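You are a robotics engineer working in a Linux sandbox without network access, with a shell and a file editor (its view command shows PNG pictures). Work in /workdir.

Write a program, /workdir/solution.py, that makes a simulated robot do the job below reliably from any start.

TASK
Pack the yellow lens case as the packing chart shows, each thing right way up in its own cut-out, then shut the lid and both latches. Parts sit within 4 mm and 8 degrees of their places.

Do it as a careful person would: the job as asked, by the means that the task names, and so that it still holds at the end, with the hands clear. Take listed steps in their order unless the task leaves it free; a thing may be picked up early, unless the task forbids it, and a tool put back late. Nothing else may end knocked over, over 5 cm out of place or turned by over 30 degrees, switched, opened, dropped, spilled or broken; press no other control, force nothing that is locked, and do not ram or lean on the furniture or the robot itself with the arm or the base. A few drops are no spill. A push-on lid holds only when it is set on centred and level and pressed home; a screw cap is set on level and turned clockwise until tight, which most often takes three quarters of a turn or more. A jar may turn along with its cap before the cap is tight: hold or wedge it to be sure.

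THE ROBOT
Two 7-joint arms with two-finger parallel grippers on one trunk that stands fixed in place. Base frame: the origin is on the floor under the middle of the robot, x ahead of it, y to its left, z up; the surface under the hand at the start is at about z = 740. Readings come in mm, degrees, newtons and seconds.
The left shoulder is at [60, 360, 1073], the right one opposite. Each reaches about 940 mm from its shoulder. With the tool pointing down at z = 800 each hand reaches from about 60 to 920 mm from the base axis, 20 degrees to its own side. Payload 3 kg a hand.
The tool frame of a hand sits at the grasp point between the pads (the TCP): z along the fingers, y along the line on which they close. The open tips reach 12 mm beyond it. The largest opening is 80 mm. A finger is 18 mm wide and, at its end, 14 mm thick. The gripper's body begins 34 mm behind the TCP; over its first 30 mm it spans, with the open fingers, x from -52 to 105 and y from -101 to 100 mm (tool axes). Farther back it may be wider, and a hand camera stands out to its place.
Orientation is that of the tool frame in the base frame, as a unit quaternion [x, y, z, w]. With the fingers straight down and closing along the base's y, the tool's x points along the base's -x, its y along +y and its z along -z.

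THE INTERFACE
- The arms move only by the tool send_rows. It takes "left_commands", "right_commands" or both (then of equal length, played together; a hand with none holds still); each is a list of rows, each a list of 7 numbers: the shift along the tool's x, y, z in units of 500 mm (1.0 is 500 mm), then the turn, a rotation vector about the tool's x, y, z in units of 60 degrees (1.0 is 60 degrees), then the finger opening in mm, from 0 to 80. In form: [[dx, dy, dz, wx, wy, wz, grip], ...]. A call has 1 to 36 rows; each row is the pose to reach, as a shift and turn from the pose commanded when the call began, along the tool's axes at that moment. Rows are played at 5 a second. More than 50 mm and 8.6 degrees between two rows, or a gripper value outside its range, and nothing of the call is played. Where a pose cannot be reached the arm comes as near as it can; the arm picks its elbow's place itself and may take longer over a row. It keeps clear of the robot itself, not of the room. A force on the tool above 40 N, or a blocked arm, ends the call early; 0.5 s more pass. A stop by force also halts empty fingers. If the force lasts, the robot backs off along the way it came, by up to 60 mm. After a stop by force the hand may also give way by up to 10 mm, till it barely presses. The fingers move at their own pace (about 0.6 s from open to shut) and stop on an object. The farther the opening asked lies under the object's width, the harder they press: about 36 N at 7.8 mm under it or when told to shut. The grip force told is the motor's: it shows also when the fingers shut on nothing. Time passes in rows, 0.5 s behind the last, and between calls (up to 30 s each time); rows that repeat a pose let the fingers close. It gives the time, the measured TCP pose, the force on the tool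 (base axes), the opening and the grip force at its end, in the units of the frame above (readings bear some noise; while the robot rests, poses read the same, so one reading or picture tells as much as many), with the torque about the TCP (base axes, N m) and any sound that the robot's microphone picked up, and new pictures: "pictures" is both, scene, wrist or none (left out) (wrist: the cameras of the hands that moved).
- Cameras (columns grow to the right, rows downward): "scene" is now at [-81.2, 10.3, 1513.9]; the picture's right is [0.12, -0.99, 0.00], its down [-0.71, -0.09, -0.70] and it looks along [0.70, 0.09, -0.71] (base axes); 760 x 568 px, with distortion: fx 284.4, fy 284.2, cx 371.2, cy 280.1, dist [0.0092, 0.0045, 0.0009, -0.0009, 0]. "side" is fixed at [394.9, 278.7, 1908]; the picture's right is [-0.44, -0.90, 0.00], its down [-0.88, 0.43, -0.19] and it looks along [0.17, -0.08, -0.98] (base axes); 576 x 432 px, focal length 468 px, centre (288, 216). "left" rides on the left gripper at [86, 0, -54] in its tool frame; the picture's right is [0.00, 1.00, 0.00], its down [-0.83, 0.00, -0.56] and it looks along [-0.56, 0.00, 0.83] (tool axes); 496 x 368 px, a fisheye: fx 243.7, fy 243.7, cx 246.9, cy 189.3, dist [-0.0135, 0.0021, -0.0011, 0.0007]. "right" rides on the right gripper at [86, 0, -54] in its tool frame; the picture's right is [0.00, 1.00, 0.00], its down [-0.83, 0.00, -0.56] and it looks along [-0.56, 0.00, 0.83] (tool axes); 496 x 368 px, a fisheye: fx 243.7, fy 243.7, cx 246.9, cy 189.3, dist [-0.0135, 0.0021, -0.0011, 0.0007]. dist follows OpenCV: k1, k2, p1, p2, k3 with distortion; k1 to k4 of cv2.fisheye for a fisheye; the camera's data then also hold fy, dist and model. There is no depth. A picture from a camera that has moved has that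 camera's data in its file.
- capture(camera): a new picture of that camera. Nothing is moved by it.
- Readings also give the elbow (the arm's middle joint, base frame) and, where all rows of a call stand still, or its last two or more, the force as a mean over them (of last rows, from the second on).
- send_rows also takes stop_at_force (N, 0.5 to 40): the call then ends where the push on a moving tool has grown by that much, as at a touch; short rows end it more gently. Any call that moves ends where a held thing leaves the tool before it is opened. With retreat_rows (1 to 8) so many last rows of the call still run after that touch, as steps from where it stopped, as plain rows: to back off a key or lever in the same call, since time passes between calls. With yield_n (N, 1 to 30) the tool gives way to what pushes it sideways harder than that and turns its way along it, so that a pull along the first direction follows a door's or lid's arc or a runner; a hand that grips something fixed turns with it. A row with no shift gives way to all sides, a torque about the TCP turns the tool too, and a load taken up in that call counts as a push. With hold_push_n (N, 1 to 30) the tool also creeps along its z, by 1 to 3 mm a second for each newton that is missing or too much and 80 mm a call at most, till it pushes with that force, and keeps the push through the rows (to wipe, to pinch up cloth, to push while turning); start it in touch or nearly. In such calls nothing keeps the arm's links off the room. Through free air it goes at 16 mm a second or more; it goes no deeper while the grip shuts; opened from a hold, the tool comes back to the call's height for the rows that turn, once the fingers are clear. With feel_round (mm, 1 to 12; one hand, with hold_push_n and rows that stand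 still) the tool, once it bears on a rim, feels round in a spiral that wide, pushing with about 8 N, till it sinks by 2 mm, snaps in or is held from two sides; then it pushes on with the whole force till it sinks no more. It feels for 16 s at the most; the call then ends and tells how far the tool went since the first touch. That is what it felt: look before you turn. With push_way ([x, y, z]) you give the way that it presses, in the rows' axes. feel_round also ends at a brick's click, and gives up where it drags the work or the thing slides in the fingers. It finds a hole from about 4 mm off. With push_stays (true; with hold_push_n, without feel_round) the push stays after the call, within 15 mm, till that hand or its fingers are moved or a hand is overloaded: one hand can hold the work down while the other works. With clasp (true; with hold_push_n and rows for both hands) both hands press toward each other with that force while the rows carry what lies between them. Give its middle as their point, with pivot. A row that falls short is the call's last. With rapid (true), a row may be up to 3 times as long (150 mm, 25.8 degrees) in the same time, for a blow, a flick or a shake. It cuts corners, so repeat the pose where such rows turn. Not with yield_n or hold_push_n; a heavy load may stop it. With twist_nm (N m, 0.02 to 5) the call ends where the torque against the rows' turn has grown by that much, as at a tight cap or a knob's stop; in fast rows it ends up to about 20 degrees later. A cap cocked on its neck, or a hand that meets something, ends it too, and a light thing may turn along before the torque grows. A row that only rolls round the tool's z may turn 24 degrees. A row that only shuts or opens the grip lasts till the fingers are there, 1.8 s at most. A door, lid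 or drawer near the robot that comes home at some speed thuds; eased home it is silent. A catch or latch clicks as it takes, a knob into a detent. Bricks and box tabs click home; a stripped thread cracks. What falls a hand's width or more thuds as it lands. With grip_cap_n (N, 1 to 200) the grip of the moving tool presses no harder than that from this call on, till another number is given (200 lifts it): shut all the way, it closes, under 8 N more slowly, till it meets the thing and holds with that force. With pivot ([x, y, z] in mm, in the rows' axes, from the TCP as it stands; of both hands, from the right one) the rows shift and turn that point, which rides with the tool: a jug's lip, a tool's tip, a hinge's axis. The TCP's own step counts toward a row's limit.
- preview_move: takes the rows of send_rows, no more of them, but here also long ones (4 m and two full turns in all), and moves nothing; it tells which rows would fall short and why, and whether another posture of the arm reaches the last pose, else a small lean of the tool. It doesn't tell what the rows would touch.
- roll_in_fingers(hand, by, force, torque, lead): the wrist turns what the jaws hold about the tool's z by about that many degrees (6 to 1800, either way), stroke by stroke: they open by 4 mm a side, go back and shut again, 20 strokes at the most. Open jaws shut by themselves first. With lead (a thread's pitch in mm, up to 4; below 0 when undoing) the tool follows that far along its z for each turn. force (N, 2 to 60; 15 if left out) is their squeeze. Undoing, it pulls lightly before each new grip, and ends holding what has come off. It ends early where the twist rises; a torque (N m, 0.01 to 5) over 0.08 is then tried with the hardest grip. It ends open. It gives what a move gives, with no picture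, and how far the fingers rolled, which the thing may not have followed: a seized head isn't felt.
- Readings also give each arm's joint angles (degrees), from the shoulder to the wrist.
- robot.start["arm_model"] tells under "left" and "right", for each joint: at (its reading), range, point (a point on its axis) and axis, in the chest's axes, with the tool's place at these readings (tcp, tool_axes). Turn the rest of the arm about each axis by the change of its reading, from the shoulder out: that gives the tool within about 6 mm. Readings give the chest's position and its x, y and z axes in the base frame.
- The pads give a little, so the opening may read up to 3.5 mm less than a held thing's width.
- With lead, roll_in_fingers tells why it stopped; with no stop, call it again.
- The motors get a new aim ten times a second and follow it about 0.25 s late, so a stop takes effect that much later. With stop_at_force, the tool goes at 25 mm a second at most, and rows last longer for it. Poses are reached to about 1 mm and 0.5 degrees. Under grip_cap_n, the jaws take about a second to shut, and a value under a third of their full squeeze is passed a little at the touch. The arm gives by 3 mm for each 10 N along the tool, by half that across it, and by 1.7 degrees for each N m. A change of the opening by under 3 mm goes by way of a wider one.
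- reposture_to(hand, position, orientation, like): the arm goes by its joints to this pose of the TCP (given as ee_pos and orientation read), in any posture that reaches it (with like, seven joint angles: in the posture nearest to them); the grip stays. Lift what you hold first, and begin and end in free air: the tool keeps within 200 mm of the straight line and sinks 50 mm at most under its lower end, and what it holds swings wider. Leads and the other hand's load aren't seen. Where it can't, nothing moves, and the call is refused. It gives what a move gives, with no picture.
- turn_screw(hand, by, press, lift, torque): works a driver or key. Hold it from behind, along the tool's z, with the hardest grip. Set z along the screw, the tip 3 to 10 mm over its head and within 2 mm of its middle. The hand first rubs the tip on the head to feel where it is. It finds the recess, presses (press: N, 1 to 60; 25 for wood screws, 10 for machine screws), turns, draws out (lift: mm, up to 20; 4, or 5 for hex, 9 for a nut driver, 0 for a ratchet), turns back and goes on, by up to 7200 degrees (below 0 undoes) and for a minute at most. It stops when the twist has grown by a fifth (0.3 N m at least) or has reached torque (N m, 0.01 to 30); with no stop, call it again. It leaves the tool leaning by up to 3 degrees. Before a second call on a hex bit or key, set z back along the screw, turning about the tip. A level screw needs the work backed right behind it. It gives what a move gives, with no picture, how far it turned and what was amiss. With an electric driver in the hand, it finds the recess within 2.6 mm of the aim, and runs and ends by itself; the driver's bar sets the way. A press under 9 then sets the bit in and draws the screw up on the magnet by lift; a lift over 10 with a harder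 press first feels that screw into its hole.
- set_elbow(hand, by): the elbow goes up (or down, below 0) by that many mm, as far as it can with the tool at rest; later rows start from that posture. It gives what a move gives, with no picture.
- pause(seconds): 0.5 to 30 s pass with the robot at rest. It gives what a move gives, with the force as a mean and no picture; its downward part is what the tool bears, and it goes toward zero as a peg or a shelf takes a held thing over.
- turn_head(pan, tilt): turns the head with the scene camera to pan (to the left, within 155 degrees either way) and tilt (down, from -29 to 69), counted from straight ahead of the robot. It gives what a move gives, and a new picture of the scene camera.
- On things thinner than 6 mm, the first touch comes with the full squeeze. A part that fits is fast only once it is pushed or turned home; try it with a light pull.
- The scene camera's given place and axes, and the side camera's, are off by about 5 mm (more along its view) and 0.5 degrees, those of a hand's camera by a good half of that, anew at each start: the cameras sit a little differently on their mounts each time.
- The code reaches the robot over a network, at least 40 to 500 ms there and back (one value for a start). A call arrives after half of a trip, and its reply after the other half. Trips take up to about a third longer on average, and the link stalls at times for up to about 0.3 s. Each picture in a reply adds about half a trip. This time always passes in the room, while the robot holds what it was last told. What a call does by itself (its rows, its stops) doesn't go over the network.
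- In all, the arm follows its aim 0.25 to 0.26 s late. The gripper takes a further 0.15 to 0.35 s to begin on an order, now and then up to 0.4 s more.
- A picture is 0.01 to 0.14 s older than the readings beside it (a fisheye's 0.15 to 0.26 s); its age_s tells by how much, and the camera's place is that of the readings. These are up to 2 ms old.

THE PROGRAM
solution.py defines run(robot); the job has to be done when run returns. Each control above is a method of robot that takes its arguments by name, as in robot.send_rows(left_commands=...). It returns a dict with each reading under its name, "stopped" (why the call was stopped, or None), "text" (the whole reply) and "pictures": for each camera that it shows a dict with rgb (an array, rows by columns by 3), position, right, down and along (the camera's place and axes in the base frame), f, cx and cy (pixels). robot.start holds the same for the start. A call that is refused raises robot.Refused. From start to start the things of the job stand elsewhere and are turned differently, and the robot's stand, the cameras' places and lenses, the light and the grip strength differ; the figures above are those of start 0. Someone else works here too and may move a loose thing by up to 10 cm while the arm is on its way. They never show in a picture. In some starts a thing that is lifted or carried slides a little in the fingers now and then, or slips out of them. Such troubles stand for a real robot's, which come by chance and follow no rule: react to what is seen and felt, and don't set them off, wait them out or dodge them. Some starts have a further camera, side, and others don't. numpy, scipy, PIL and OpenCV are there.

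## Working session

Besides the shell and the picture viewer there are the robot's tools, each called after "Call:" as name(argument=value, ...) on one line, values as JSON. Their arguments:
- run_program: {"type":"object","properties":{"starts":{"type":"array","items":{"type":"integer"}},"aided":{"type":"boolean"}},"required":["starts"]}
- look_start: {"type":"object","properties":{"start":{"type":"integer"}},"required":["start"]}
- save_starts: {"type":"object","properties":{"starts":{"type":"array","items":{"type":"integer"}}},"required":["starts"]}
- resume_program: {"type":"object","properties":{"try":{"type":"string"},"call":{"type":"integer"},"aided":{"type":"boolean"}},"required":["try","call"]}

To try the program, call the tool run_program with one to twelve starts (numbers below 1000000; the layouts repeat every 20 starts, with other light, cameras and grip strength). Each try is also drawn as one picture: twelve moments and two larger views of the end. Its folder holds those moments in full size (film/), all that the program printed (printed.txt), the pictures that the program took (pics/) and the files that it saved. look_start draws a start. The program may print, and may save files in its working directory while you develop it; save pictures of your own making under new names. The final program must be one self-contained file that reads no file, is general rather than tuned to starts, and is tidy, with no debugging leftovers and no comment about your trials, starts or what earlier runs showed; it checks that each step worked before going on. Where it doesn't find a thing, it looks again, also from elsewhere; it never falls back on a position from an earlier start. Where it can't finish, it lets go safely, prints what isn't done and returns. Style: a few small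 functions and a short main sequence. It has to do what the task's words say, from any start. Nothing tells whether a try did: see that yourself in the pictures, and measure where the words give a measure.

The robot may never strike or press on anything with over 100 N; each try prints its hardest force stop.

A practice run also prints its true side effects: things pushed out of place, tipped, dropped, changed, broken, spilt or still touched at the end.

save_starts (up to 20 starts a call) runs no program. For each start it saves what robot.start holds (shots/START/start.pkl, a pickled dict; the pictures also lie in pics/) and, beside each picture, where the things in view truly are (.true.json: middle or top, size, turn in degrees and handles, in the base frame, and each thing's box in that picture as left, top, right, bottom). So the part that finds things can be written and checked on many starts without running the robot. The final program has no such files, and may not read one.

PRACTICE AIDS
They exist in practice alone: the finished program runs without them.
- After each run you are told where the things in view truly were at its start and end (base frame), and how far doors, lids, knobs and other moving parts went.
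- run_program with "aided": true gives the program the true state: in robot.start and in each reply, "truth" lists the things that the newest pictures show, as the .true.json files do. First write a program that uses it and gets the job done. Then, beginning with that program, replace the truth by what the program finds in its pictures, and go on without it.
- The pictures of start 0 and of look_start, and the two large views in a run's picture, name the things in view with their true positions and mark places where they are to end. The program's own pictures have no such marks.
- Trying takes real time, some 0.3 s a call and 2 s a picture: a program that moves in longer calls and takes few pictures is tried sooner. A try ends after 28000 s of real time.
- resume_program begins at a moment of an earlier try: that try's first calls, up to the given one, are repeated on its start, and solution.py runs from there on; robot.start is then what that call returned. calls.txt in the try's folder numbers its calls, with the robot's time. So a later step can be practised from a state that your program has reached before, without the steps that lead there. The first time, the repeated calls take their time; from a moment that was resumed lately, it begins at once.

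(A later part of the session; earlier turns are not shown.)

```bash
cd /workdir; cat src/1_geometry.py src/2_models.py
```

```text
"""Packs the yellow lens case as its chart shows, then shuts the lid and both latches.

Lengths are in mm, angles in degrees, poses are 4 x 4 matrices in the base frame. The case's own
frame has its origin on the table under the middle of the body, x toward the hinge and z up.
"""
import itertools
from dataclasses import dataclass, field
from functools import partial

import cv2
import numpy as np
from scipy.ndimage import map_coordinates
from scipy.spatial import cKDTree
from scipy.spatial.transform import Rotation

# ---------------------------------------------------------------------------------- geometry

X, Y, Z = np.eye(3)


def frame(at=(0, 0, 0), turn=(0, 0, 0)):
    pose = np.eye(4)
    pose[:3, :3] = cv2.Rodrigues(np.radians(np.array(turn, float)))[0]
    pose[:3, 3] = at
    return pose


def inverse(pose):
    return np.linalg.inv(pose)


def apply(pose, points):
    return points @ np.swapaxes(pose[..., :3, :3], -1, -2) + (pose[:3, 3] if pose.ndim == 2 else pose[:, None, :3, 3])


def unit(v):
    return v / (np.linalg.norm(v, axis=-1, keepdims=True) + 1e-9)


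def turn_of(pose):
    return Rotation.from_matrix(pose[:3, :3]).as_rotvec(degrees=True)


def shifted(pose, by):
    return frame(by) @ pose


def distance(a, b):
    return np.linalg.norm(a[:3, 3] - b[:3, 3])


def angle_between(a, b):
    return np.linalg.norm(turn_of(inverse(a) @ b))


def dot(a, b):
    return (a * b).sum(-1, keepdims=True)


def nudged(pose, change, axes):
    """The pose, shifted and turned about its own origin along the given axes."""
    moved = frame(turn=axes @ change[3:6]) @ pose
    moved[:3, 3] = pose[:3, 3] + axes @ change[:3]
    return moved


def box_points(low, high, step):
    """Points all over the surface of a box."""
    ticks = [np.linspace(a, b, int(np.ceil((b - a) / step)) + 1) for a, b in zip(low, high)]
    grid = np.stack(np.meshgrid(*ticks), -1).reshape(-1, 3)
    return grid[((grid == low) | (grid == high)).any(1)]


class Solids:
    """Boxes and cylinders, each given as (pose, half sizes, is it round about its z)."""

    def __init__(self, solids):
        self.into = inverse(np.array([s[0] for s in solids]))
        self.half = np.array([s[1] for s in solids], float)
        self.round = [s[2] for s in solids]

    def gaps(self, points, radii=0.0):
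        """The gap between each solid (rows) and the nearest ball of each set of balls (columns)."""
        gaps = []
        for into, half, is_round in zip(self.into, self.half, self.round):
            x, y, z = np.abs(into[:3, :3] @ points.reshape(-1, 3).T + into[:3, 3:])
            out = np.array([np.hypot(x, y) - half[0], z - half[2]] if is_round else [x - half[0], y - half[1], z - half[2]])
            gap = np.sqrt((np.maximum(out, 0)**2).sum(0)) + np.minimum(out.max(0), 0)
            gaps.append((gap.reshape(points.shape[:-1]) - radii).min(-1))
        return np.array(gaps)

    def hide(self, points, eye):
        """Which points lie behind a solid as seen from the eye."""
        rays = (points - eye).T
        ways, hidden = rays / np.sqrt((rays**2).sum(0)), np.zeros(len(points), bool)
        for into, half in zip(self.into, self.half):
            start = apply(into, eye)
            cone = start @ start - half @ half
            near = np.flatnonzero(-start @ into[:3, :3] @ ways > (np.sqrt(cone) if cone > 0 else -np.inf))
            if len(near):
                ray = into[:3, :3] @ rays[:, near] + 1e-9
                a, b = (-half - start)[:, None] / ray, (half - start)[:, None] / ray
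                enter, leave = np.minimum(a, b).max(0), np.maximum(a, b).min(0)
                hidden[near] |= (enter < leave) & (enter > 0) & (enter < 0.99)
        return hidden


def block(pose, low, high):
    return pose @ frame(np.add(low, high) / 2), np.subtract(high, low) / 2, False


# ------------------------------------------------------------------------ what things look like

PALE, DARK, RED, ORANGE, YELLOW, GREEN, TEAL, BLUE, PURPLE = (1 << k for k in range(9))
CUT_OUT, GLOSSY = 0, DARK | YELLOW | ORANGE
# Each colour's hues end at this angle, and it counts as plain below this saturation.
HUES = ((13, RED, 0.24), (33, ORANGE, 0.38), (70, YELLOW, 0.38), (150, GREEN, 0.19), (192, TEAL, 0.24), (250, BLUE, 0.28),
        (330, PURPLE, 0.19), (361, RED, 0.24))


@dataclass
class Shape:
    """Coloured skin points (point, normal, colours), edges (point, tangent, normal, colours on
    the left) and the corners of the convex hull, all about the middle of the shape."""
    size: np.ndarray
    skin: np.ndarray
    edges: np.ndarray = field(default_factory=lambda: np.zeros((0, 10)))
    hull: np.ndarray = None
    round: bool = False
    lettering: np.ndarray = None
    on_dark: object = None

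    def __post_init__(self):
        self.size = np.array(self.size, float)
        self.tree = cKDTree(self.skin[:, :3])
        self.parts = [(np.zeros(3), self.size / 2)]
        self.spins = np.array([frame(turn=Z * a) for a in range(0, 360, 15 if self.round else 180)])
        self.surface = self.skin[:, :3] if self.hull is None else np.vstack([self.skin[::3, :3], self.hull[::3]])

    def solids(self, pose, margin=0):
        return [(pose @ frame(middle), np.add(half, margin), self.round) for middle, half in self.parts]

    def resting(self, face):
        """The pose on level ground with this face's turn."""
        return frame(Z * (np.abs(face[2, :3]) @ self.size) / 2) @ face


def rows_of(*columns):
    """Stacks per-point columns and constants into one array."""
    count = len(columns[0])
    return np.hstack([np.broadcast_to(c, (count, np.shape(c)[-1] if np.ndim(c) else 1)) for c in columns])


def spokes(count, phase=0.5):
    angle = (np.arange(count) + phase) * 2 * np.pi / count
    return np.c_[np.cos(angle), np.sin(angle), 0 * angle]


def loop(middle, size, corner=2.0):
    """Points and counter-clockwise tangents on a level circle or rectangle."""
    if len(size) == 1:
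        out = spokes(int(size[0]))
        return middle + out * size[0] / 2, np.cross(Z, out)
    points, tangents = [], []
    for out, depth, length in ((X, *size), (-X, *size), (Y, *size[::-1]), (-Y, *size[::-1])):
        along = np.linspace(-1, 1, int(length / 3))[:, None] * (length / 2 - corner)
        points.append(middle + out * depth / 2 + along * np.cross(Z, out))
        tangents.append(np.cross(Z, out) + 0 * along)
    return np.vstack(points), np.vstack(tangents)


def patch(middle, size, colours, step):
    """Skin points on a level circle or rectangle."""
    ticks = [((np.arange(n) + 0.5) / n - 0.5) * s for s in (size[0], size[-1]) for n in [max(2, round(s / step))]]
    points = np.stack(np.meshgrid(*ticks, [0.0]), -1).reshape(-1, 3)
    if len(size) == 1:
        points = points[np.linalg.norm(points, axis=1) < size[0] / 2 - 1]
    return rows_of(points + middle, Z, colours)


def placed(pose, skin):
    return np.c_[apply(pose, skin[:, :3]), skin[:, 3:6] @ pose[:3, :3].T, skin[:, 6]]


FACES = [frame(turn=t) for t in ((0, 0, 0), (0, 90, 0), (0, 180, 0), (90, 0, 0), (0, -90, 0), (-90, 0, 0))]
UPRIGHT, ON_EDGE, UPSIDE_DOWN, FLAT = FACES[:4]


def brick(size, colours, corner, step=7):
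    """A box with rounded edges."""
    skin = []
    for face in FACES:
        a, b, c = np.abs(face[:3, :3].T @ size)
        skin.append(placed(face, patch(Z * c / 2, (a - 2, b - 2), colours, step)))
    bulge = unit(np.array(list(itertools.product((0, 0.5, 1), repeat=3))[1:])) * corner
    signs = np.array(list(itertools.product((-1, 1), repeat=3)))
    hull = signs[:, None] * (np.array(size) / 2 - corner + bulge)
    return Shape(size, np.vstack(skin), hull=hull.reshape(-1, 3))


def lettered(shape, *marks):
    """Adds pale marks, each given as (face, middle, size), and their twins on the opposite side."""
    front = np.vstack([placed(frame(middle) @ face, patch(0 * Z, size, PALE, 1.5)) for face, middle, size in marks])
    shape.lettering = np.vstack([placed(spin, front) for spin in shape.spins])
    return shape


def lathe(height, profile, hull_from=0):
    """A round thing from its profile: (radius, height, colours up to the next point), from the top."""
    skin, edges, hull = [], [np.zeros((0, 10))], []
    for k, ((r0, z0, colours), (r1, z1, below)) in enumerate(zip(profile, profile[1:])):
        def ring(part, count):
            out = spokes(count)
            return (out * (r0 + part * (r1 - r0)) + Z * (z0 + part * (z1 - z0) - height / 2),
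                    unit(out * (z0 - z1) + Z * (r1 - r0)))
        rings = max(1, round(np.hypot(r1 - r0, z1 - z0) / 6))
        for part in (np.arange(rings) + 0.5) / rings:
            skin.append(rows_of(*ring(part, 4 + int((r0 + r1) / 2.5)), colours))
        points, normals = ring(1, 48)
        if k >= hull_from:
            hull.append(points)
        if not colours & below and (k == 0 or r0 == r1):
            way = -1 if colours == PALE else 1
            edges.append(rows_of(points, way * np.cross(Z, spokes(48)), normals, colours if way > 0 else below))
    width = 2 * max(p[0] for p in profile)
    return Shape((width, width, height), np.vstack(skin), np.vstack(edges), np.vstack(hull), True)


def portrait_lens(ring, band):
    """Its grey parts show dark against the table and pale against the foam."""
    return lathe(76, [(0, 76, GLOSSY), (18, 76, PALE), (23, 76, DARK | PALE), (25, 74, DARK | PALE), (25, 70, PALE), (25, 54, ring),
                      (25, 20, band), (23.5, 9, DARK | PALE), (20.5, 9, DARK), (20.5, 0, DARK), (0, 0, DARK)])


def flash_unit():
    shape = brick((56, 34, 74), DARK, 3)
    x, y, z = shape.skin[:, :3].T
    shape.skin[(z > 10) & (np.abs(y) > 16), 6] = DARK | PALE
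    shape.skin[z > 36.5, 6] = np.where((np.abs(x) < 22) & (np.abs(y) < 13), PALE, DARK)[z > 36.5]
    shape.edges = rows_of(*loop(Z * 37.2, (44.8, 27.2)), Z, PALE)
    return shape


WIDE = lathe(60, [(0, 60, GLOSSY), (20.2, 60, RED), (26, 60, RED | DARK), (27.6, 59, RED | DARK), (28, 55.5, RED), (28, 41, DARK),
                  (28, 16, DARK), (26.5, 8, DARK), (22.5, 0, DARK), (0, 0, DARK)])
PORTRAIT = portrait_lens(DARK, DARK | PALE)
PORTRAIT.on_dark = portrait_lens(DARK | PALE, PALE)
FISHEYE = lathe(50, [(0, 50, GLOSSY), (16.2, 50, BLUE), (21, 50, BLUE), (22.5, 48, BLUE), (22.5, 24, BLUE | DARK),
                     (22.5, 14, BLUE), (21.3, 7, DARK), (18, 0, DARK), (0, 0, DARK)])
BLOWER = lathe(86, [(0, 86, DARK), (2, 86, DARK), (5, 64, TEAL), (11, 62, TEAL), (17, 57, TEAL), (20, 51, TEAL),
                    (21, 44, TEAL), (21, 20, TEAL), (20, 11, TEAL), (17, 4, TEAL), (13, 0, TEAL), (0, 0, TEAL)], 1)
BLOWER.parts = [(Z * -15, (21, 21, 28)), (Z * 28, (8, 8, 15))]
FLASH = flash_unit()
BATTERY = lettered(brick((38, 20, 54), ORANGE, 2.5), (FLAT, (0, -10, 10), (26, 9)))
WALLET = lettered(brick((58, 18, 58), RED, 3), (FLAT, (0, -9, 12), (44, 8)))
CARDS = lettered(brick((70, 14, 46), GREEN, 3), (FLAT, (0, -7, 10), (40, 9)))
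BRUSH = lettered(brick((96, 16, 22), PURPLE, 4), (UPRIGHT, (27.5, 0, 11), (8, 10)),
                 (FLAT, (27.5, -7.5, 8), (8, 3)), (FLAT, (-27.5, -7.5, 8), (8, 3)))

# The chart, in the order of packing: name, shape, telling colour, the middle of its cut-out's floor
# and its turn in the case's frame, and the height above its foot at which the pads take it.
CHART = (("air blower", BLOWER, TEAL, (46, -105, 10), 0, 58),
         ("fisheye lens", FISHEYE, BLUE, (46, -48, 36), 0, 46),
         ("portrait lens", PORTRAIT, DARK, (46, 18, 16), 0, 70),
         ("wide lens", WIDE, RED, (46, 94, 30), 0, 53),
         ("lens brush", BRUSH, PURPLE, (-70, 6, 50), 90, 21),
         ("card holder", CARDS, GREEN, (-62, -86, 38), 90, 41),
         ("filter wallet", WALLET, RED, (-14, -80, 28), 90, 52),
         ("battery", BATTERY, ORANGE, (-20, 34, 32), 0, 48),
         ("battery", BATTERY, ORANGE, (-20, -8, 32), 0, 48),
         ("flash unit", FLASH, DARK, (-40, 92, 18), 90, 66))
FOAM, RIM, LID_TOP = 60, 64, 108
HINGE, TAB, LID_OPEN = (100, 0, 64), np.array([-112, 0, 80]), 100
LATCH_PIVOTS, LATCH_OPEN = {"left": (-101, 85, 30), "right": (-101, -85, 30)}, 70


def cut_out_size(shape, turn):
    return shape.size[:1] + 2 if shape.round else shape.size[[1, 0] if turn else [0, 1]] + 2


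def lid_frame(angle):
    """Carries points of the shut lid to where they are at this opening, in the case's frame."""
    return frame(HINGE, Y * angle) @ frame(np.negative(HINGE))


def latch_frame(side, angle):
    return frame(LATCH_PIVOTS[side], -Y * angle)


def open_case():
    body = placed(frame(Z * 32), brick((190, 280, 64), YELLOW, 8, 20).skin)
    lid = placed(frame(Z * 86), brick((190, 280, 44), YELLOW, 8, 20).skin)
    body[body[:, 5] > 0.5, 6] = DARK | BLUE
    rim = loop(Z * RIM, (185, 275))[0][::3]
    lining = patch(Z * 98, (160, 250), DARK, 20) * (1, 1, 1, 1, 1, -1, 1)
    lid = np.vstack([lid[lid[:, 5] > -0.5], lining, rows_of(rim, -Z, YELLOW)])
    points, tangents = loop(Z * FOAM, (179, 269), 10)
    inward = np.cross(Z, tangents)
    edges = [rows_of(points, -tangents, inward + 0.05 * Z, YELLOW)[::2],
             rows_of(points + 3 * Z, -tangents, -inward + 0.05 * Z, YELLOW)[::2]]
    for _, shape, _, (x, y, _), turn, _ in CHART:
        edges.append(rows_of(*loop(np.array([x, y, FOAM]), cut_out_size(shape, turn)), Z, CUT_OUT))
    return Shape((190, 280, 64), np.vstack([body, rows_of(rim, Z, YELLOW), placed(lid_frame(LID_OPEN), lid)]), np.vstack(edges))


def shut_case():
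    box = brick((190, 280, LID_TOP), YELLOW, 8, 20)
    return Shape(box.size, placed(frame(Z * LID_TOP / 2), box.skin), hull=box.hull + Z * LID_TOP / 2)


def chart_print(scale=1.325):
    marks = [(np.array([x, y, 0]) * scale, (cut_out_size(shape, turn) - 2) * scale, colour)
             for _, shape, colour, (x, y, _), turn, _ in CHART if colour != DARK and shape is not WIDE]
    return Shape((310, 420, 0), np.vstack([patch(*mark, 8) for mark in marks]),
                 np.vstack([rows_of(*loop(middle, size), Z, colour) for middle, size, colour in marks]))


CASE, SHUT_CASE, LATCH = open_case(), shut_case(), brick((6, 30, 44), DARK, 1)
BOARD, BOARD_REST = chart_print(), frame(Z * 127.5, Y * -60)
```

```bash
cd /workdir; cat src/3_vision.py src/4_arm.py
```

```text
# ------------------------------------------------------------------------------------ vision

def colour_labels(rgb):
    """The picture balanced to its own white, and one colour label for each pixel."""
    image = cv2.GaussianBlur(rgb.astype(np.float32), (0, 0), 0.7)
    pixels = image[::3, ::3].reshape(-1, 3)
    pixels = pixels[(pixels.min(1) > 0.6 * pixels.max(1)) & (pixels.min(1) > 8)]
    bright = pixels.sum(1)
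    low, high = np.percentile(bright, (70, 95))
    image /= np.median(pixels[(bright >= low) & (bright <= high)], axis=0)
    hue, saturation, value = cv2.split(cv2.cvtColor(image, cv2.COLOR_RGB2HSV))
    tops, colours, least = map(np.array, zip(*HUES))
    band = np.searchsorted(tops, hue)
    plain = (saturation < least[band]) | (saturation * value < 0.09)
    return image, np.where(plain, np.where(value < 0.47, DARK, PALE), colours[band])


class View:
    """A picture with its camera. Mount is the camera's correction, shared by all its pictures."""

    def __init__(self, picture, mount, blinds=()):
        self.picture, self.mount, self.blinds = picture, mount, list(blinds)
        self.image, self.labels = colour_labels(picture["rgb"])
        self.told = frame(picture["position"])
        axes = np.array([picture["right"], picture["down"], picture["along"]]).T
        self.told[:3, :3] = Rotation.from_matrix(axes).as_matrix()
        self.fisheye = picture.get("model") == "fisheye"
        self.lens = np.array(picture.get("dist", np.zeros(5)), float)
        self.focal = np.array([picture["f"], picture.get("fy", picture["f"])])
        self.centre = np.array([picture["cx"], picture["cy"]])

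    def pose(self, change=0.0):
        mount = self.mount + change
        return self.told @ frame(mount[:3], mount[3:])

    def eye(self):
        return self.pose()[:3, 3]

    def pixels(self, points, change=0.0):
        local = apply(inverse(self.pose(change)), points)
        side, k = np.hypot(local[..., 0], local[..., 1]) + 1e-9, self.lens
        if self.fisheye:
            t = np.arctan2(side, local[..., 2])
            radius = t * (1 + t**2 * (k[0] + t**2 * (k[1] + t**2 * (k[2] + t**2 * k[3]))))
        else:
            t = side / np.maximum(local[..., 2], 1)
            radius = t * (1 + t**2 * (k[0] + t**2 * k[1]))
        return local[..., :2] * (radius / side)[..., None] * self.focal + self.centre

    def shows(self, points, solids):
        """The points' pixels, and which points are in the picture and not hidden."""
        pixels = self.pixels(points)
        shown = ((pixels > 3) & (pixels < np.array(self.labels.shape[::-1]) - 4)).all(-1)
        if self.fisheye:
            shown &= np.linalg.norm(pixels - self.centre, axis=-1) < 0.49 * self.labels.shape[1]
        if self.blinds or solids:
            shown[shown] = ~Solids(self.blinds + list(solids)).hide(points[shown], self.eye())
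        return pixels, shown

    def index(self, pixels):
        whole = np.clip(np.rint(pixels), 0, np.array(self.labels.shape[::-1]) - 1).astype(int)
        return whole[..., 1], whole[..., 0]

    def label_at(self, pixels):
        return self.labels[self.index(pixels)]

    def votes(self, colour, within, points, solids):
        """1 for the points that show within so many mm of this colour, -0.6 for those that show farther from it."""
        pixels, shown = self.shows(points, solids)
        away = cv2.distanceTransform((self.labels != colour).astype(np.uint8), cv2.DIST_L2, 3)[self.index(pixels)]
        return shown * np.where(away * np.linalg.norm(points - self.eye(), axis=1) < within * self.focal[0], 1, -0.6)

    def colour_at(self, pixels):
        where = [pixels[..., 1], pixels[..., 0]]
        return np.stack([map_coordinates(self.image[..., k], where, order=1, mode="nearest") for k in range(3)], -1)


def likeness(shape, poses, views, solids=(), most=160, on_dark=False):
    """How well the pictures' colours fit the shape at each pose (0 to 1), and how well it shows (0 to about 1).
    On a dark ground, its dark parts don't count as showing."""
    skin = shape.skin[(shape.skin[:, 6] != DARK | PALE)]
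    skin = skin[np.random.default_rng(0).permutation(len(skin))[:most]]
    colours = skin[:, 6].astype(int)
    groups, glancing = (colours[:, None] == np.unique(colours)).astype(float), np.where(colours == GLOSSY, 0.45, 0.1)
    points, normals = apply(poses, skin[:, :3]), skin[:, 3:6] @ np.swapaxes(poses[:, :3, :3], 1, 2)
    right, total = np.zeros((2, len(poses), groups.shape[1]))
    for view in views:
        ray = view.eye() - points
        pixels, shown = view.shows(points, solids)
        weight = shown * np.maximum((unit(ray) * normals).sum(-1) - glancing, 0) * (view.focal[0] / np.linalg.norm(ray, axis=-1))
        labels = view.label_at(pixels)
        agrees = (labels & colours) > 0
        weight = weight * np.where(agrees | (labels <= DARK), 1, 0.5)
        right, total = right + (weight * agrees) @ groups, total + weight @ groups
    share = np.sqrt(total) + 1e-9
    score = np.exp((np.log((right + 0.05) / (total + 0.5)) * share).sum(1) / share.sum(1))
    return score, total[:, np.unique(colours) & DARK * on_dark == 0].sum(1) / len(skin)


def outline(shape, eye):
    """Points, tangents and inner colours of the edges that show from an eye in the shape's frame."""
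    edges = shape.edges[(unit(eye - shape.edges[:, :3]) * shape.edges[:, 6:9]).sum(1) > 0.1]
    edges = edges[:, [0, 1, 2, 3, 4, 5, 9]]
    if shape.hull is not None:
        ahead = unit(-eye)
        right = unit(np.cross(ahead, (0.31, 0.53, 0.79)))
        rays = shape.hull - eye
        flat = np.c_[rays @ right, rays @ np.cross(right, ahead)] / (rays @ ahead)[:, None]
        corners = shape.hull[cv2.convexHull(flat.astype(np.float32), returnPoints=False)[:, 0]]
        sides = np.roll(corners, -1, 0) - corners
        lengths = np.linalg.norm(sides, axis=1)
        ends = np.cumsum(lengths)
        marks = np.arange(1, ends[-1], max(2, ends[-1] / 120))
        k = np.searchsorted(ends, marks)
        points = corners[k] + unit(sides[k]) * (marks - ends[k] + lengths[k])[:, None]
        colours = shape.skin[shape.tree.query(points)[1], 6]
        edges = np.vstack([edges, np.c_[points, unit(sides[k]), colours][colours != DARK | PALE]])
    return edges[:, :3], edges[:, 3:6], edges[:, 6].astype(int)


def match_edges(shape, pose, view, solids, reach):
    """Looks up to reach mm across each edge of the shape for that edge in the picture. Gives the edge
    points, the pixels found for them, the edges' normals there, and how many were looked for."""
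    points, tangents, colours = outline(shape, apply(inverse(pose), view.eye()))
    pixels, shown = view.shows(apply(pose, points), solids)
    points, tangents, colours, pixels = points[shown], tangents[shown], colours[shown, None], pixels[shown]
    along = unit(view.pixels(apply(pose, points + 0.1 * tangents)) - pixels)
    normals = np.c_[-along[:, 1], along[:, 0]]
    reach = np.clip(reach * view.focal[0] / np.linalg.norm(view.eye() - pose[:3, 3]), 2, 40)
    steps = np.arange(-np.ceil(reach) - 4, np.ceil(reach) + 4.1, 0.5)
    lines = pixels[:, None] + steps[:, None] * normals[:, None]
    seen, inside = view.colour_at(lines), (view.label_at(lines) & colours) > 0
    signal = np.where(colours == CUT_OUT, 22 * (0.6 * seen[..., 2] - seen[..., 0]), inside)
    summed = np.cumsum(signal, axis=1)
    fall = (2 * summed[:, 7:-8] - summed[:, 3:-12] - summed[:, 11:-4]) / 4
    best = (np.minimum(fall, 1 + 0.1 * fall) * np.exp(-0.5 * (steps[7:-8] / reach)**2)).argmax(1)
    row = np.arange(len(points))[:, None]
    near = 7 + best[:, None] + np.arange(-3, 4)
    slope = np.where(colours == CUT_OUT, np.maximum(-np.diff(signal, axis=1), 0),
                     np.linalg.norm(np.diff(seen**2, axis=1), axis=-1))[row, near]**2
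    offset = (slope * (steps[near] + 0.25)).sum(1) / (slope.sum(1) + 1e-12)
    found = fall[row[:, 0], best] > 0.55
    expected = found | (colours[:, 0] > PALE) & ~inside.all(1) | (colours[:, 0] > DARK) | (colours[:, 0] == CUT_OUT)
    return points[found], (pixels + offset[:, None] * normals)[found], normals[found], expected.sum()


ON_TABLE, ANY_WAY = (30, 30, 1e-3, 1e-3, 1e-3, 30), (8, 8, 8, 15, 15, 15)
MOUNT_SLACK = (3, 3, 5, 0.4, 0.4, 0.4)


def fit(shape, pose, views, solids=(), slack=ON_TABLE, reaches=(8, 4, 2, 1), axes=np.eye(3), calibrate=False):
    """Moves the pose, within its slack along the axes, till the shape's edges lie on those in the
    pictures; it can correct the cameras' mounts as well. Gives the pose and the share of edges that fit."""
    mounts = list({id(v.mount): v.mount for v in views}.values()) if calibrate else []
    slot = {id(m): slice(6 * k + 6, 6 * k + 12) for k, m in enumerate(mounts)}
    stiffness = 1 / np.r_[slack, MOUNT_SLACK * len(mounts)]**2
    change, start = np.zeros(len(stiffness)), pose
    for reach in reaches:
        matches = [match_edges(shape, pose, view, solids, reach) for view in views]

        def misses(state):
            moved = nudged(start, state, axes)
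            return np.concatenate([
                ((v.pixels(apply(moved, points), state[slot[id(v.mount)]] if mounts else 0.0) - found) * normals).sum(1)
                for v, (points, found, normals, _) in zip(views, matches)])

        miss, step = misses(change), 0 * change
        slopes = np.stack([(misses(change + 0.01 * way) - miss) / 0.01 for way in np.eye(len(change))], 1)
        prior = np.concatenate([change[:6], *mounts])
        for scale in np.geomspace(max(reach, 1), max(reach / 4, 0.5), 6):
            weights = 0.5 / (1 + ((miss + slopes @ step) / scale)**2)**2
            step = -np.linalg.solve(slopes.T * weights @ slopes + np.diag(stiffness), slopes.T @ (weights * miss) + stiffness * prior)
        change[:6] += step[:6]
        for mount in mounts:
            mount += step[slot[id(mount)]]
        pose = nudged(start, change, axes)
    return pose, (np.abs(miss + slopes @ step) < 1.2).sum() / (sum(m[3] for m in matches) + 10)


def grid(low, high, step):
    """Level points from one corner to the other."""
    ticks = [np.arange(a, b + 1e-6, step) for a, b in zip(low[:2], high[:2])]
    return np.stack(np.meshgrid(*ticks, [low[2]]), -1).reshape(-1, 3)


def scattered(rest, spots, yaws):
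    """The resting pose, turned to each yaw and set down at each spot."""
    poses = np.repeat([frame(turn=Z * yaw) @ rest for yaw in yaws], len(spots), 0)
    poses[:, :3, 3] += np.tile(spots, (len(yaws), 1))
    return poses


def follow(shape, pose, views, solids=(), slack=ON_TABLE, **options):
    """The fitted pose and its quality, from 0 to 1."""
    if shape.round and abs(pose[2, 2]) > 0.99 and "axes" not in options:
        slack = (*slack[:5], 1e-3)
    pose, share = fit(shape, pose, views, solids, slack, **options)
    return pose, np.sqrt(share) * likeness(shape, pose[None], views, solids)[0][0]


def search(shape, poses, views, solids=(), slack=ON_TABLE, step=8, tries=4, flips=FACES[:1], room=lambda spots: True):
    """Refines the likeliest of these poses, each also with these flips, as far as there is room for their middles.
    Gives the best one and its quality."""
    def weigh(poses, most):
        score, seen = np.hstack([likeness(shape, poses[k:k + 2000], views, solids, most, slack is ANY_WAY)
                                 for k in range(0, len(poses), 2000)])
        return score * room(poses[:, :3, 3]), seen / (seen + 0.02)

    chance, spread = np.random.default_rng(0), np.minimum(slack, (step,) * 3 + (10,) * 3)
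    found, merits = [(None, 0.0)], np.prod(weigh(poses, 100), 0) if len(poses) else np.zeros(1)
    while len(found) <= tries * len(flips) and merits.max() > 0.25:
        pose = poses[merits.argmax()]
        merits[(np.linalg.norm((poses - pose)[:, :3, 3], axis=1) < 2.5 * step)
               & (np.abs((poses[:, :3, :3] * pose[:3, :3]).sum(1))[:, [0, 2]].min(1) > 0.83)] = 0
        for size in (1, 0.6, 0.6, 0.3, 0.3)[::1 if slack is ANY_WAY else 2]:
            near = np.array([nudged(pose, change, np.eye(3)) for change in [0 * spread, *chance.normal(0, size * spread, (150, 6))]])
            pose = near[np.prod(weigh(near, 250), 0).argmax()]
        for flip in flips:
            fitted, quality = follow(shape, pose @ flip, views, solids, slack)
            (score,), (seen,) = weigh(fitted[None], 250)
            found.append((fitted, quality * np.sqrt(seen) * (score > 0)))
    return max(found, key=lambda pair: pair[1])


def read_top(shape, pose, views, solids):
    """Of the poses that have the same outline, the one whose lettering lies where the pictures are palest."""
    def paleness(pose):
        marks, seen = placed(pose, shape.lettering), [np.zeros(1)]
        for view in views:
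            pixels, shown = view.shows(marks[:, :3], solids)
            colours = view.colour_at(pixels[shown & (dot(unit(view.eye() - marks[:, :3]), marks[:, 3:6])[:, 0] > 0.25)])
            seen.append(colours.min(1) / (colours.max(1) + 1e-3))
        return np.concatenate(seen).mean()

    if shape.lettering is None:
        return pose
    note("top", np.round([paleness(pose @ frame(turn=Y * turn)) for turn in range(0, 360, 90)], 2).tolist())
    return max((pose @ frame(turn=Y * turn) for turn in range(0, 360, 90 if shape.size[0] == shape.size[2] else 180)), key=paleness)


# -------------------------------------------------------------------------------------- arms

class Trouble(Exception):
    """A step did not go as planned."""


def tool(at, yaw=0.0, tilt=0.0):
    """Fingers down, closing along y, camera toward -x; then leaned away from the camera and turned."""
    return frame(at, Z * yaw) @ frame(turn=Y * (180 + tilt))


def yaw_of(pose):
    return np.degrees(np.arctan2(-pose[0, 1], pose[1, 1]))


PALM = np.vstack([rows_of(box_points(low, high, step), 3) for low, high, step in (
    ((-15, -101, -50), (15, 101, -34), 16), ((-22, -101, -100), (22, 101, -70), 26),
    ((-53, -17, -85), (-29, 17, -44), 21), ((-40, -88, -155), (40, 88, -120), 45))]
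    + [[(92, 0, -66, 24), (60, 0, -80, 12), (0, 0, -120, 48), (0, 0, -207, 60), (0, 0, -250, 50)]])
FINGER = np.array([(x, y, z) for x in (-9, -3, 3, 9) for y, z in (
    (0, 12), (7, 12), (14, 12), (14, 2), (14, -8), (20, -18), (26, -28), (0, 2), (0, -8), (6, -25))], float)
CAMERA = np.array([86, 0, -54])
UPPER_ARM, FOREARM = 326.6, 392.8
JOINTS_LOW, JOINTS_HIGH = (-100, -70, -1, 49, -95, 10, -195), (100, 88, 1, 167, 95, 160, 105)


def corner_angle(a, b, opposite):
    return np.arccos(np.clip((a**2 + b**2 - opposite**2) / (2 * a * b), -1, 1))


def hand_balls(opening):
    finger = FINGER + Y * opening / 2
    return np.vstack([rows_of(finger, 0), rows_of(finger * (1, -1, 1), 0), PALM])


@dataclass
class Load:
    """A thing in the fingers, its pose in the tool's frame and its width between the pads."""
    thing: object
    held: np.ndarray
    width: float

    def points(self):
        return apply(self.held, self.thing.shape.surface)

    def solids(self, hand):
        return self.thing.shape.solids(hand @ self.held, 2)


class Arm:
    """One arm: where it can go, and the calls that take it there."""

    def __init__(self, robot, side):
        self.robot, self.side, self.sign = robot, side, 1 if side == "left" else -1
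        self.reply = robot.start
        self.shoulder = (np.array(robot.start["chest position"])
                         + robot.start["arm_model"][side]["point"][0] @ np.array(robot.start["chest axes"]))
        self.aim, self.opening = self.pose(), min(80.0, self.reading("grip_width"))
        self.mount, self.load, self.retreat = np.zeros(6), None, []

    def reading(self, name):
        return self.reply[f"{self.side}_{name}"]

    def pose(self):
        return frame(self.reading("ee_pos"), Rotation.from_quat(self.reading("orientation")).as_rotvec(degrees=True))

    def posture(self, poses):
        """With the elbow straight up: which poses are in easy reach, the joint angles, balls round the forearm."""
        ahead = poses[:, :3, 2]
        flange = poses[:, :3, 3] - 207 * ahead
        forearm = unit(unit(flange - self.shoulder) - 0.6 * Z)
        for _ in range(8):
            out = unit(forearm - dot(forearm, ahead) * ahead)
            wrist = flange - 88 * out
            span, level = np.linalg.norm(wrist - self.shoulder, axis=1, keepdims=True), unit(wrist - self.shoulder)
            dip = corner_angle(span, FOREARM, UPPER_ARM) + np.radians(12.1)
            forearm = level * np.cos(dip) - unit(Z - level[:, 2:] * level) * np.sin(dip)
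        inward, across = self.sign * np.cross(ahead, out), self.sign * unit(np.cross(level, Z))
        joints = np.degrees(np.hstack([
            -self.sign * np.arctan2(level[:, 1:2], level[:, :1]),
            np.arccos(level[:, 2:]) - corner_angle(span, UPPER_ARM, FOREARM), 0 * span,
            np.pi - corner_angle(UPPER_ARM, FOREARM, span),
            -self.sign * np.arctan2(dot(np.cross(across, inward), forearm), dot(across, inward)),
            np.arccos(dot(forearm, ahead)),
            np.arctan2(dot(poses[:, :3, 0], inward), -dot(poses[:, :3, 0], out))])) + (0, -14.6, 0, 26.7, 0, 0, 0)
        joints[:, 6] = (joints[:, 6] + 225) % 360 - 225
        balls = [wrist + inward * aside - forearm * back for aside, back in ((0, 0), (85, 0), (75, 80), (45, 170), (0, 270))]
        return ((joints > JOINTS_LOW) & (joints < JOINTS_HIGH)).all(1), joints, np.stack(balls, 1)

    def balls(self, poses, opening):
        """Middles and radii of balls that cover the hand and the forearm at each pose."""
        hand = hand_balls(opening)
        return (np.concatenate([apply(poses, hand[:, :3]), self.posture(poses)[2]], 1),
                np.r_[hand[:, 3], 62, 58, 52, 62, 72])

    def solids(self, pose):
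        """The arm at this pose, for the other one to keep clear of."""
        middles, radii = self.balls(pose[None], 80)
        return [block(pose, (-25, -103, -100), (25, 103, -30)), block(pose, (-45, -92, -160), (45, 92, -100)),
                *[(frame(middle), (radius,) * 3, True) for middle, radius in zip(middles[0], radii) if radius > 20]]

    def line(self, keys, step=35.0, turn=8.0):
        """Poses along straight lines through the keys, turning the way that the last joint allows."""
        poses, twists = [keys[0]], self.posture(np.array(keys))[1][:, 6]
        for a, b, twist in zip(keys, keys[1:], self.sign * np.diff(twists)):
            yaw = twist + (yaw_of(b) - yaw_of(a) - twist + 180) % 360 - 180
            lean = turn_of(inverse(a) @ frame(turn=-Z * yaw) @ b)
            count = int(max(distance(a, b) / step, (abs(yaw) + np.linalg.norm(lean)) / turn) + 0.999) or 1
            for part in np.arange(1, count + 1) / count:
                poses.append(frame(turn=Z * yaw * part) @ a @ frame(turn=lean * part))
                poses[-1][:3, 3] = a[:3, 3] + part * (b[:3, 3] - a[:3, 3])
        return np.array(poses)

    def send(self, poses, **options):
        """Plays the poses as rows. Gives the reason if the robot stopped early."""
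        for first in range(0, len(poses), 36):
            steps = inverse(self.aim) @ np.array(poses[first:first + 36])
            rows = [[*map(float, s[:3, 3] / 500), *map(float, turn_of(s) / 60), float(self.opening)] for s in steps]
            self.reply = self.robot.send_rows(**{f"{self.side}_commands": rows}, **options)
            self.aim = self.pose() if "hold_push_n" in options else self.aim @ steps[-1]
            if self.reply["stopped"] or distance(self.aim, self.pose()) > 15:
                self.aim = self.pose()
                return self.reply["stopped"] or "it fell short"
        return None

    def move(self, *keys, step=35.0, turn=8.0, **options):
        stop = self.send([*self.line([self.aim, *keys], step, turn)[1:], keys[-1]], **options)
        if stop:
            raise Trouble(f"the {self.side} arm stopped: {stop}")

    def swing(self, keys):
        """Goes by the joints, which keeps the elbow up, in hops short enough to stay near the straight lines."""
        for key in keys:
            path = self.line([self.aim, key], 10, 3)
            steps = np.linalg.norm(np.diff(path[:, :3], axis=0), axis=1)
            gone = np.cumsum(np.hypot(steps[:, 3] / 160, steps[:, 2] / 0.4))
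            for pose in [*path[1:][np.searchsorted(gone, np.linspace(0, gone[-1], int(gone[-1]) + 2)[1:-1])], key]:
                self.hop(pose)

    def hop(self, pose):
        try:
            self.reply = self.robot.reposture_to(
                hand=self.side, position=pose[:3, 3].tolist(), orientation=Rotation.from_matrix(pose[:3, :3]).as_quat().tolist(),
                like=self.posture(pose[None])[1][0].tolist())
        except self.robot.Refused:
            return self.move(pose)
        self.aim = self.pose() if self.reply["stopped"] else pose
        if self.reply["stopped"]:
            raise Trouble(f"the {self.side} arm stopped: {self.reply['stopped']}")

    def feel(self, *keys, force=5.0, step=4.0):
        """Moves slowly and tells whether a touch ended the move."""
        return bool(self.send(self.line([self.aim, *keys], step, 2)[1:], stop_at_force=force))

    def settle(self, goal, within=0.8):
        """Steers the aim till the measured pose is the goal."""
        for _ in range(3):
            miss = np.r_[(goal - self.pose())[:3, 3], turn_of(goal @ inverse(self.pose()))]
            if np.linalg.norm(miss * (1, 1, 0.3, 0.7, 0.7, 0.7)) < within:
                return
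            self.send([nudged(self.aim, 0.75 * np.clip(miss, -4, 4), np.eye(3))])

    def grip(self, opening, **options):
        self.opening = opening
        self.send([self.aim] * (5 if opening == 0 else 3), **options)
        return self.reading("grip_width")

    def holds(self):
        return self.load is not None and self.reading("grip_width") > self.load.width - 8

    def look(self):
        pose, gap = self.pose(), self.reading("grip_width") / 2
        blinds = [block(pose, (-25, -103, -100), (19, 103, -33))]
        for side in (pose, pose @ frame(turn=Z * 180)):
            blinds += [block(side, (-11, gap - 0.5, -12), (11, gap + 16, 13.5)), block(side, (-12, gap + 2, -40), (12, gap + 29, -8))]
        return View(self.robot.capture(camera=self.side)["pictures"][self.side], self.mount, blinds)
```

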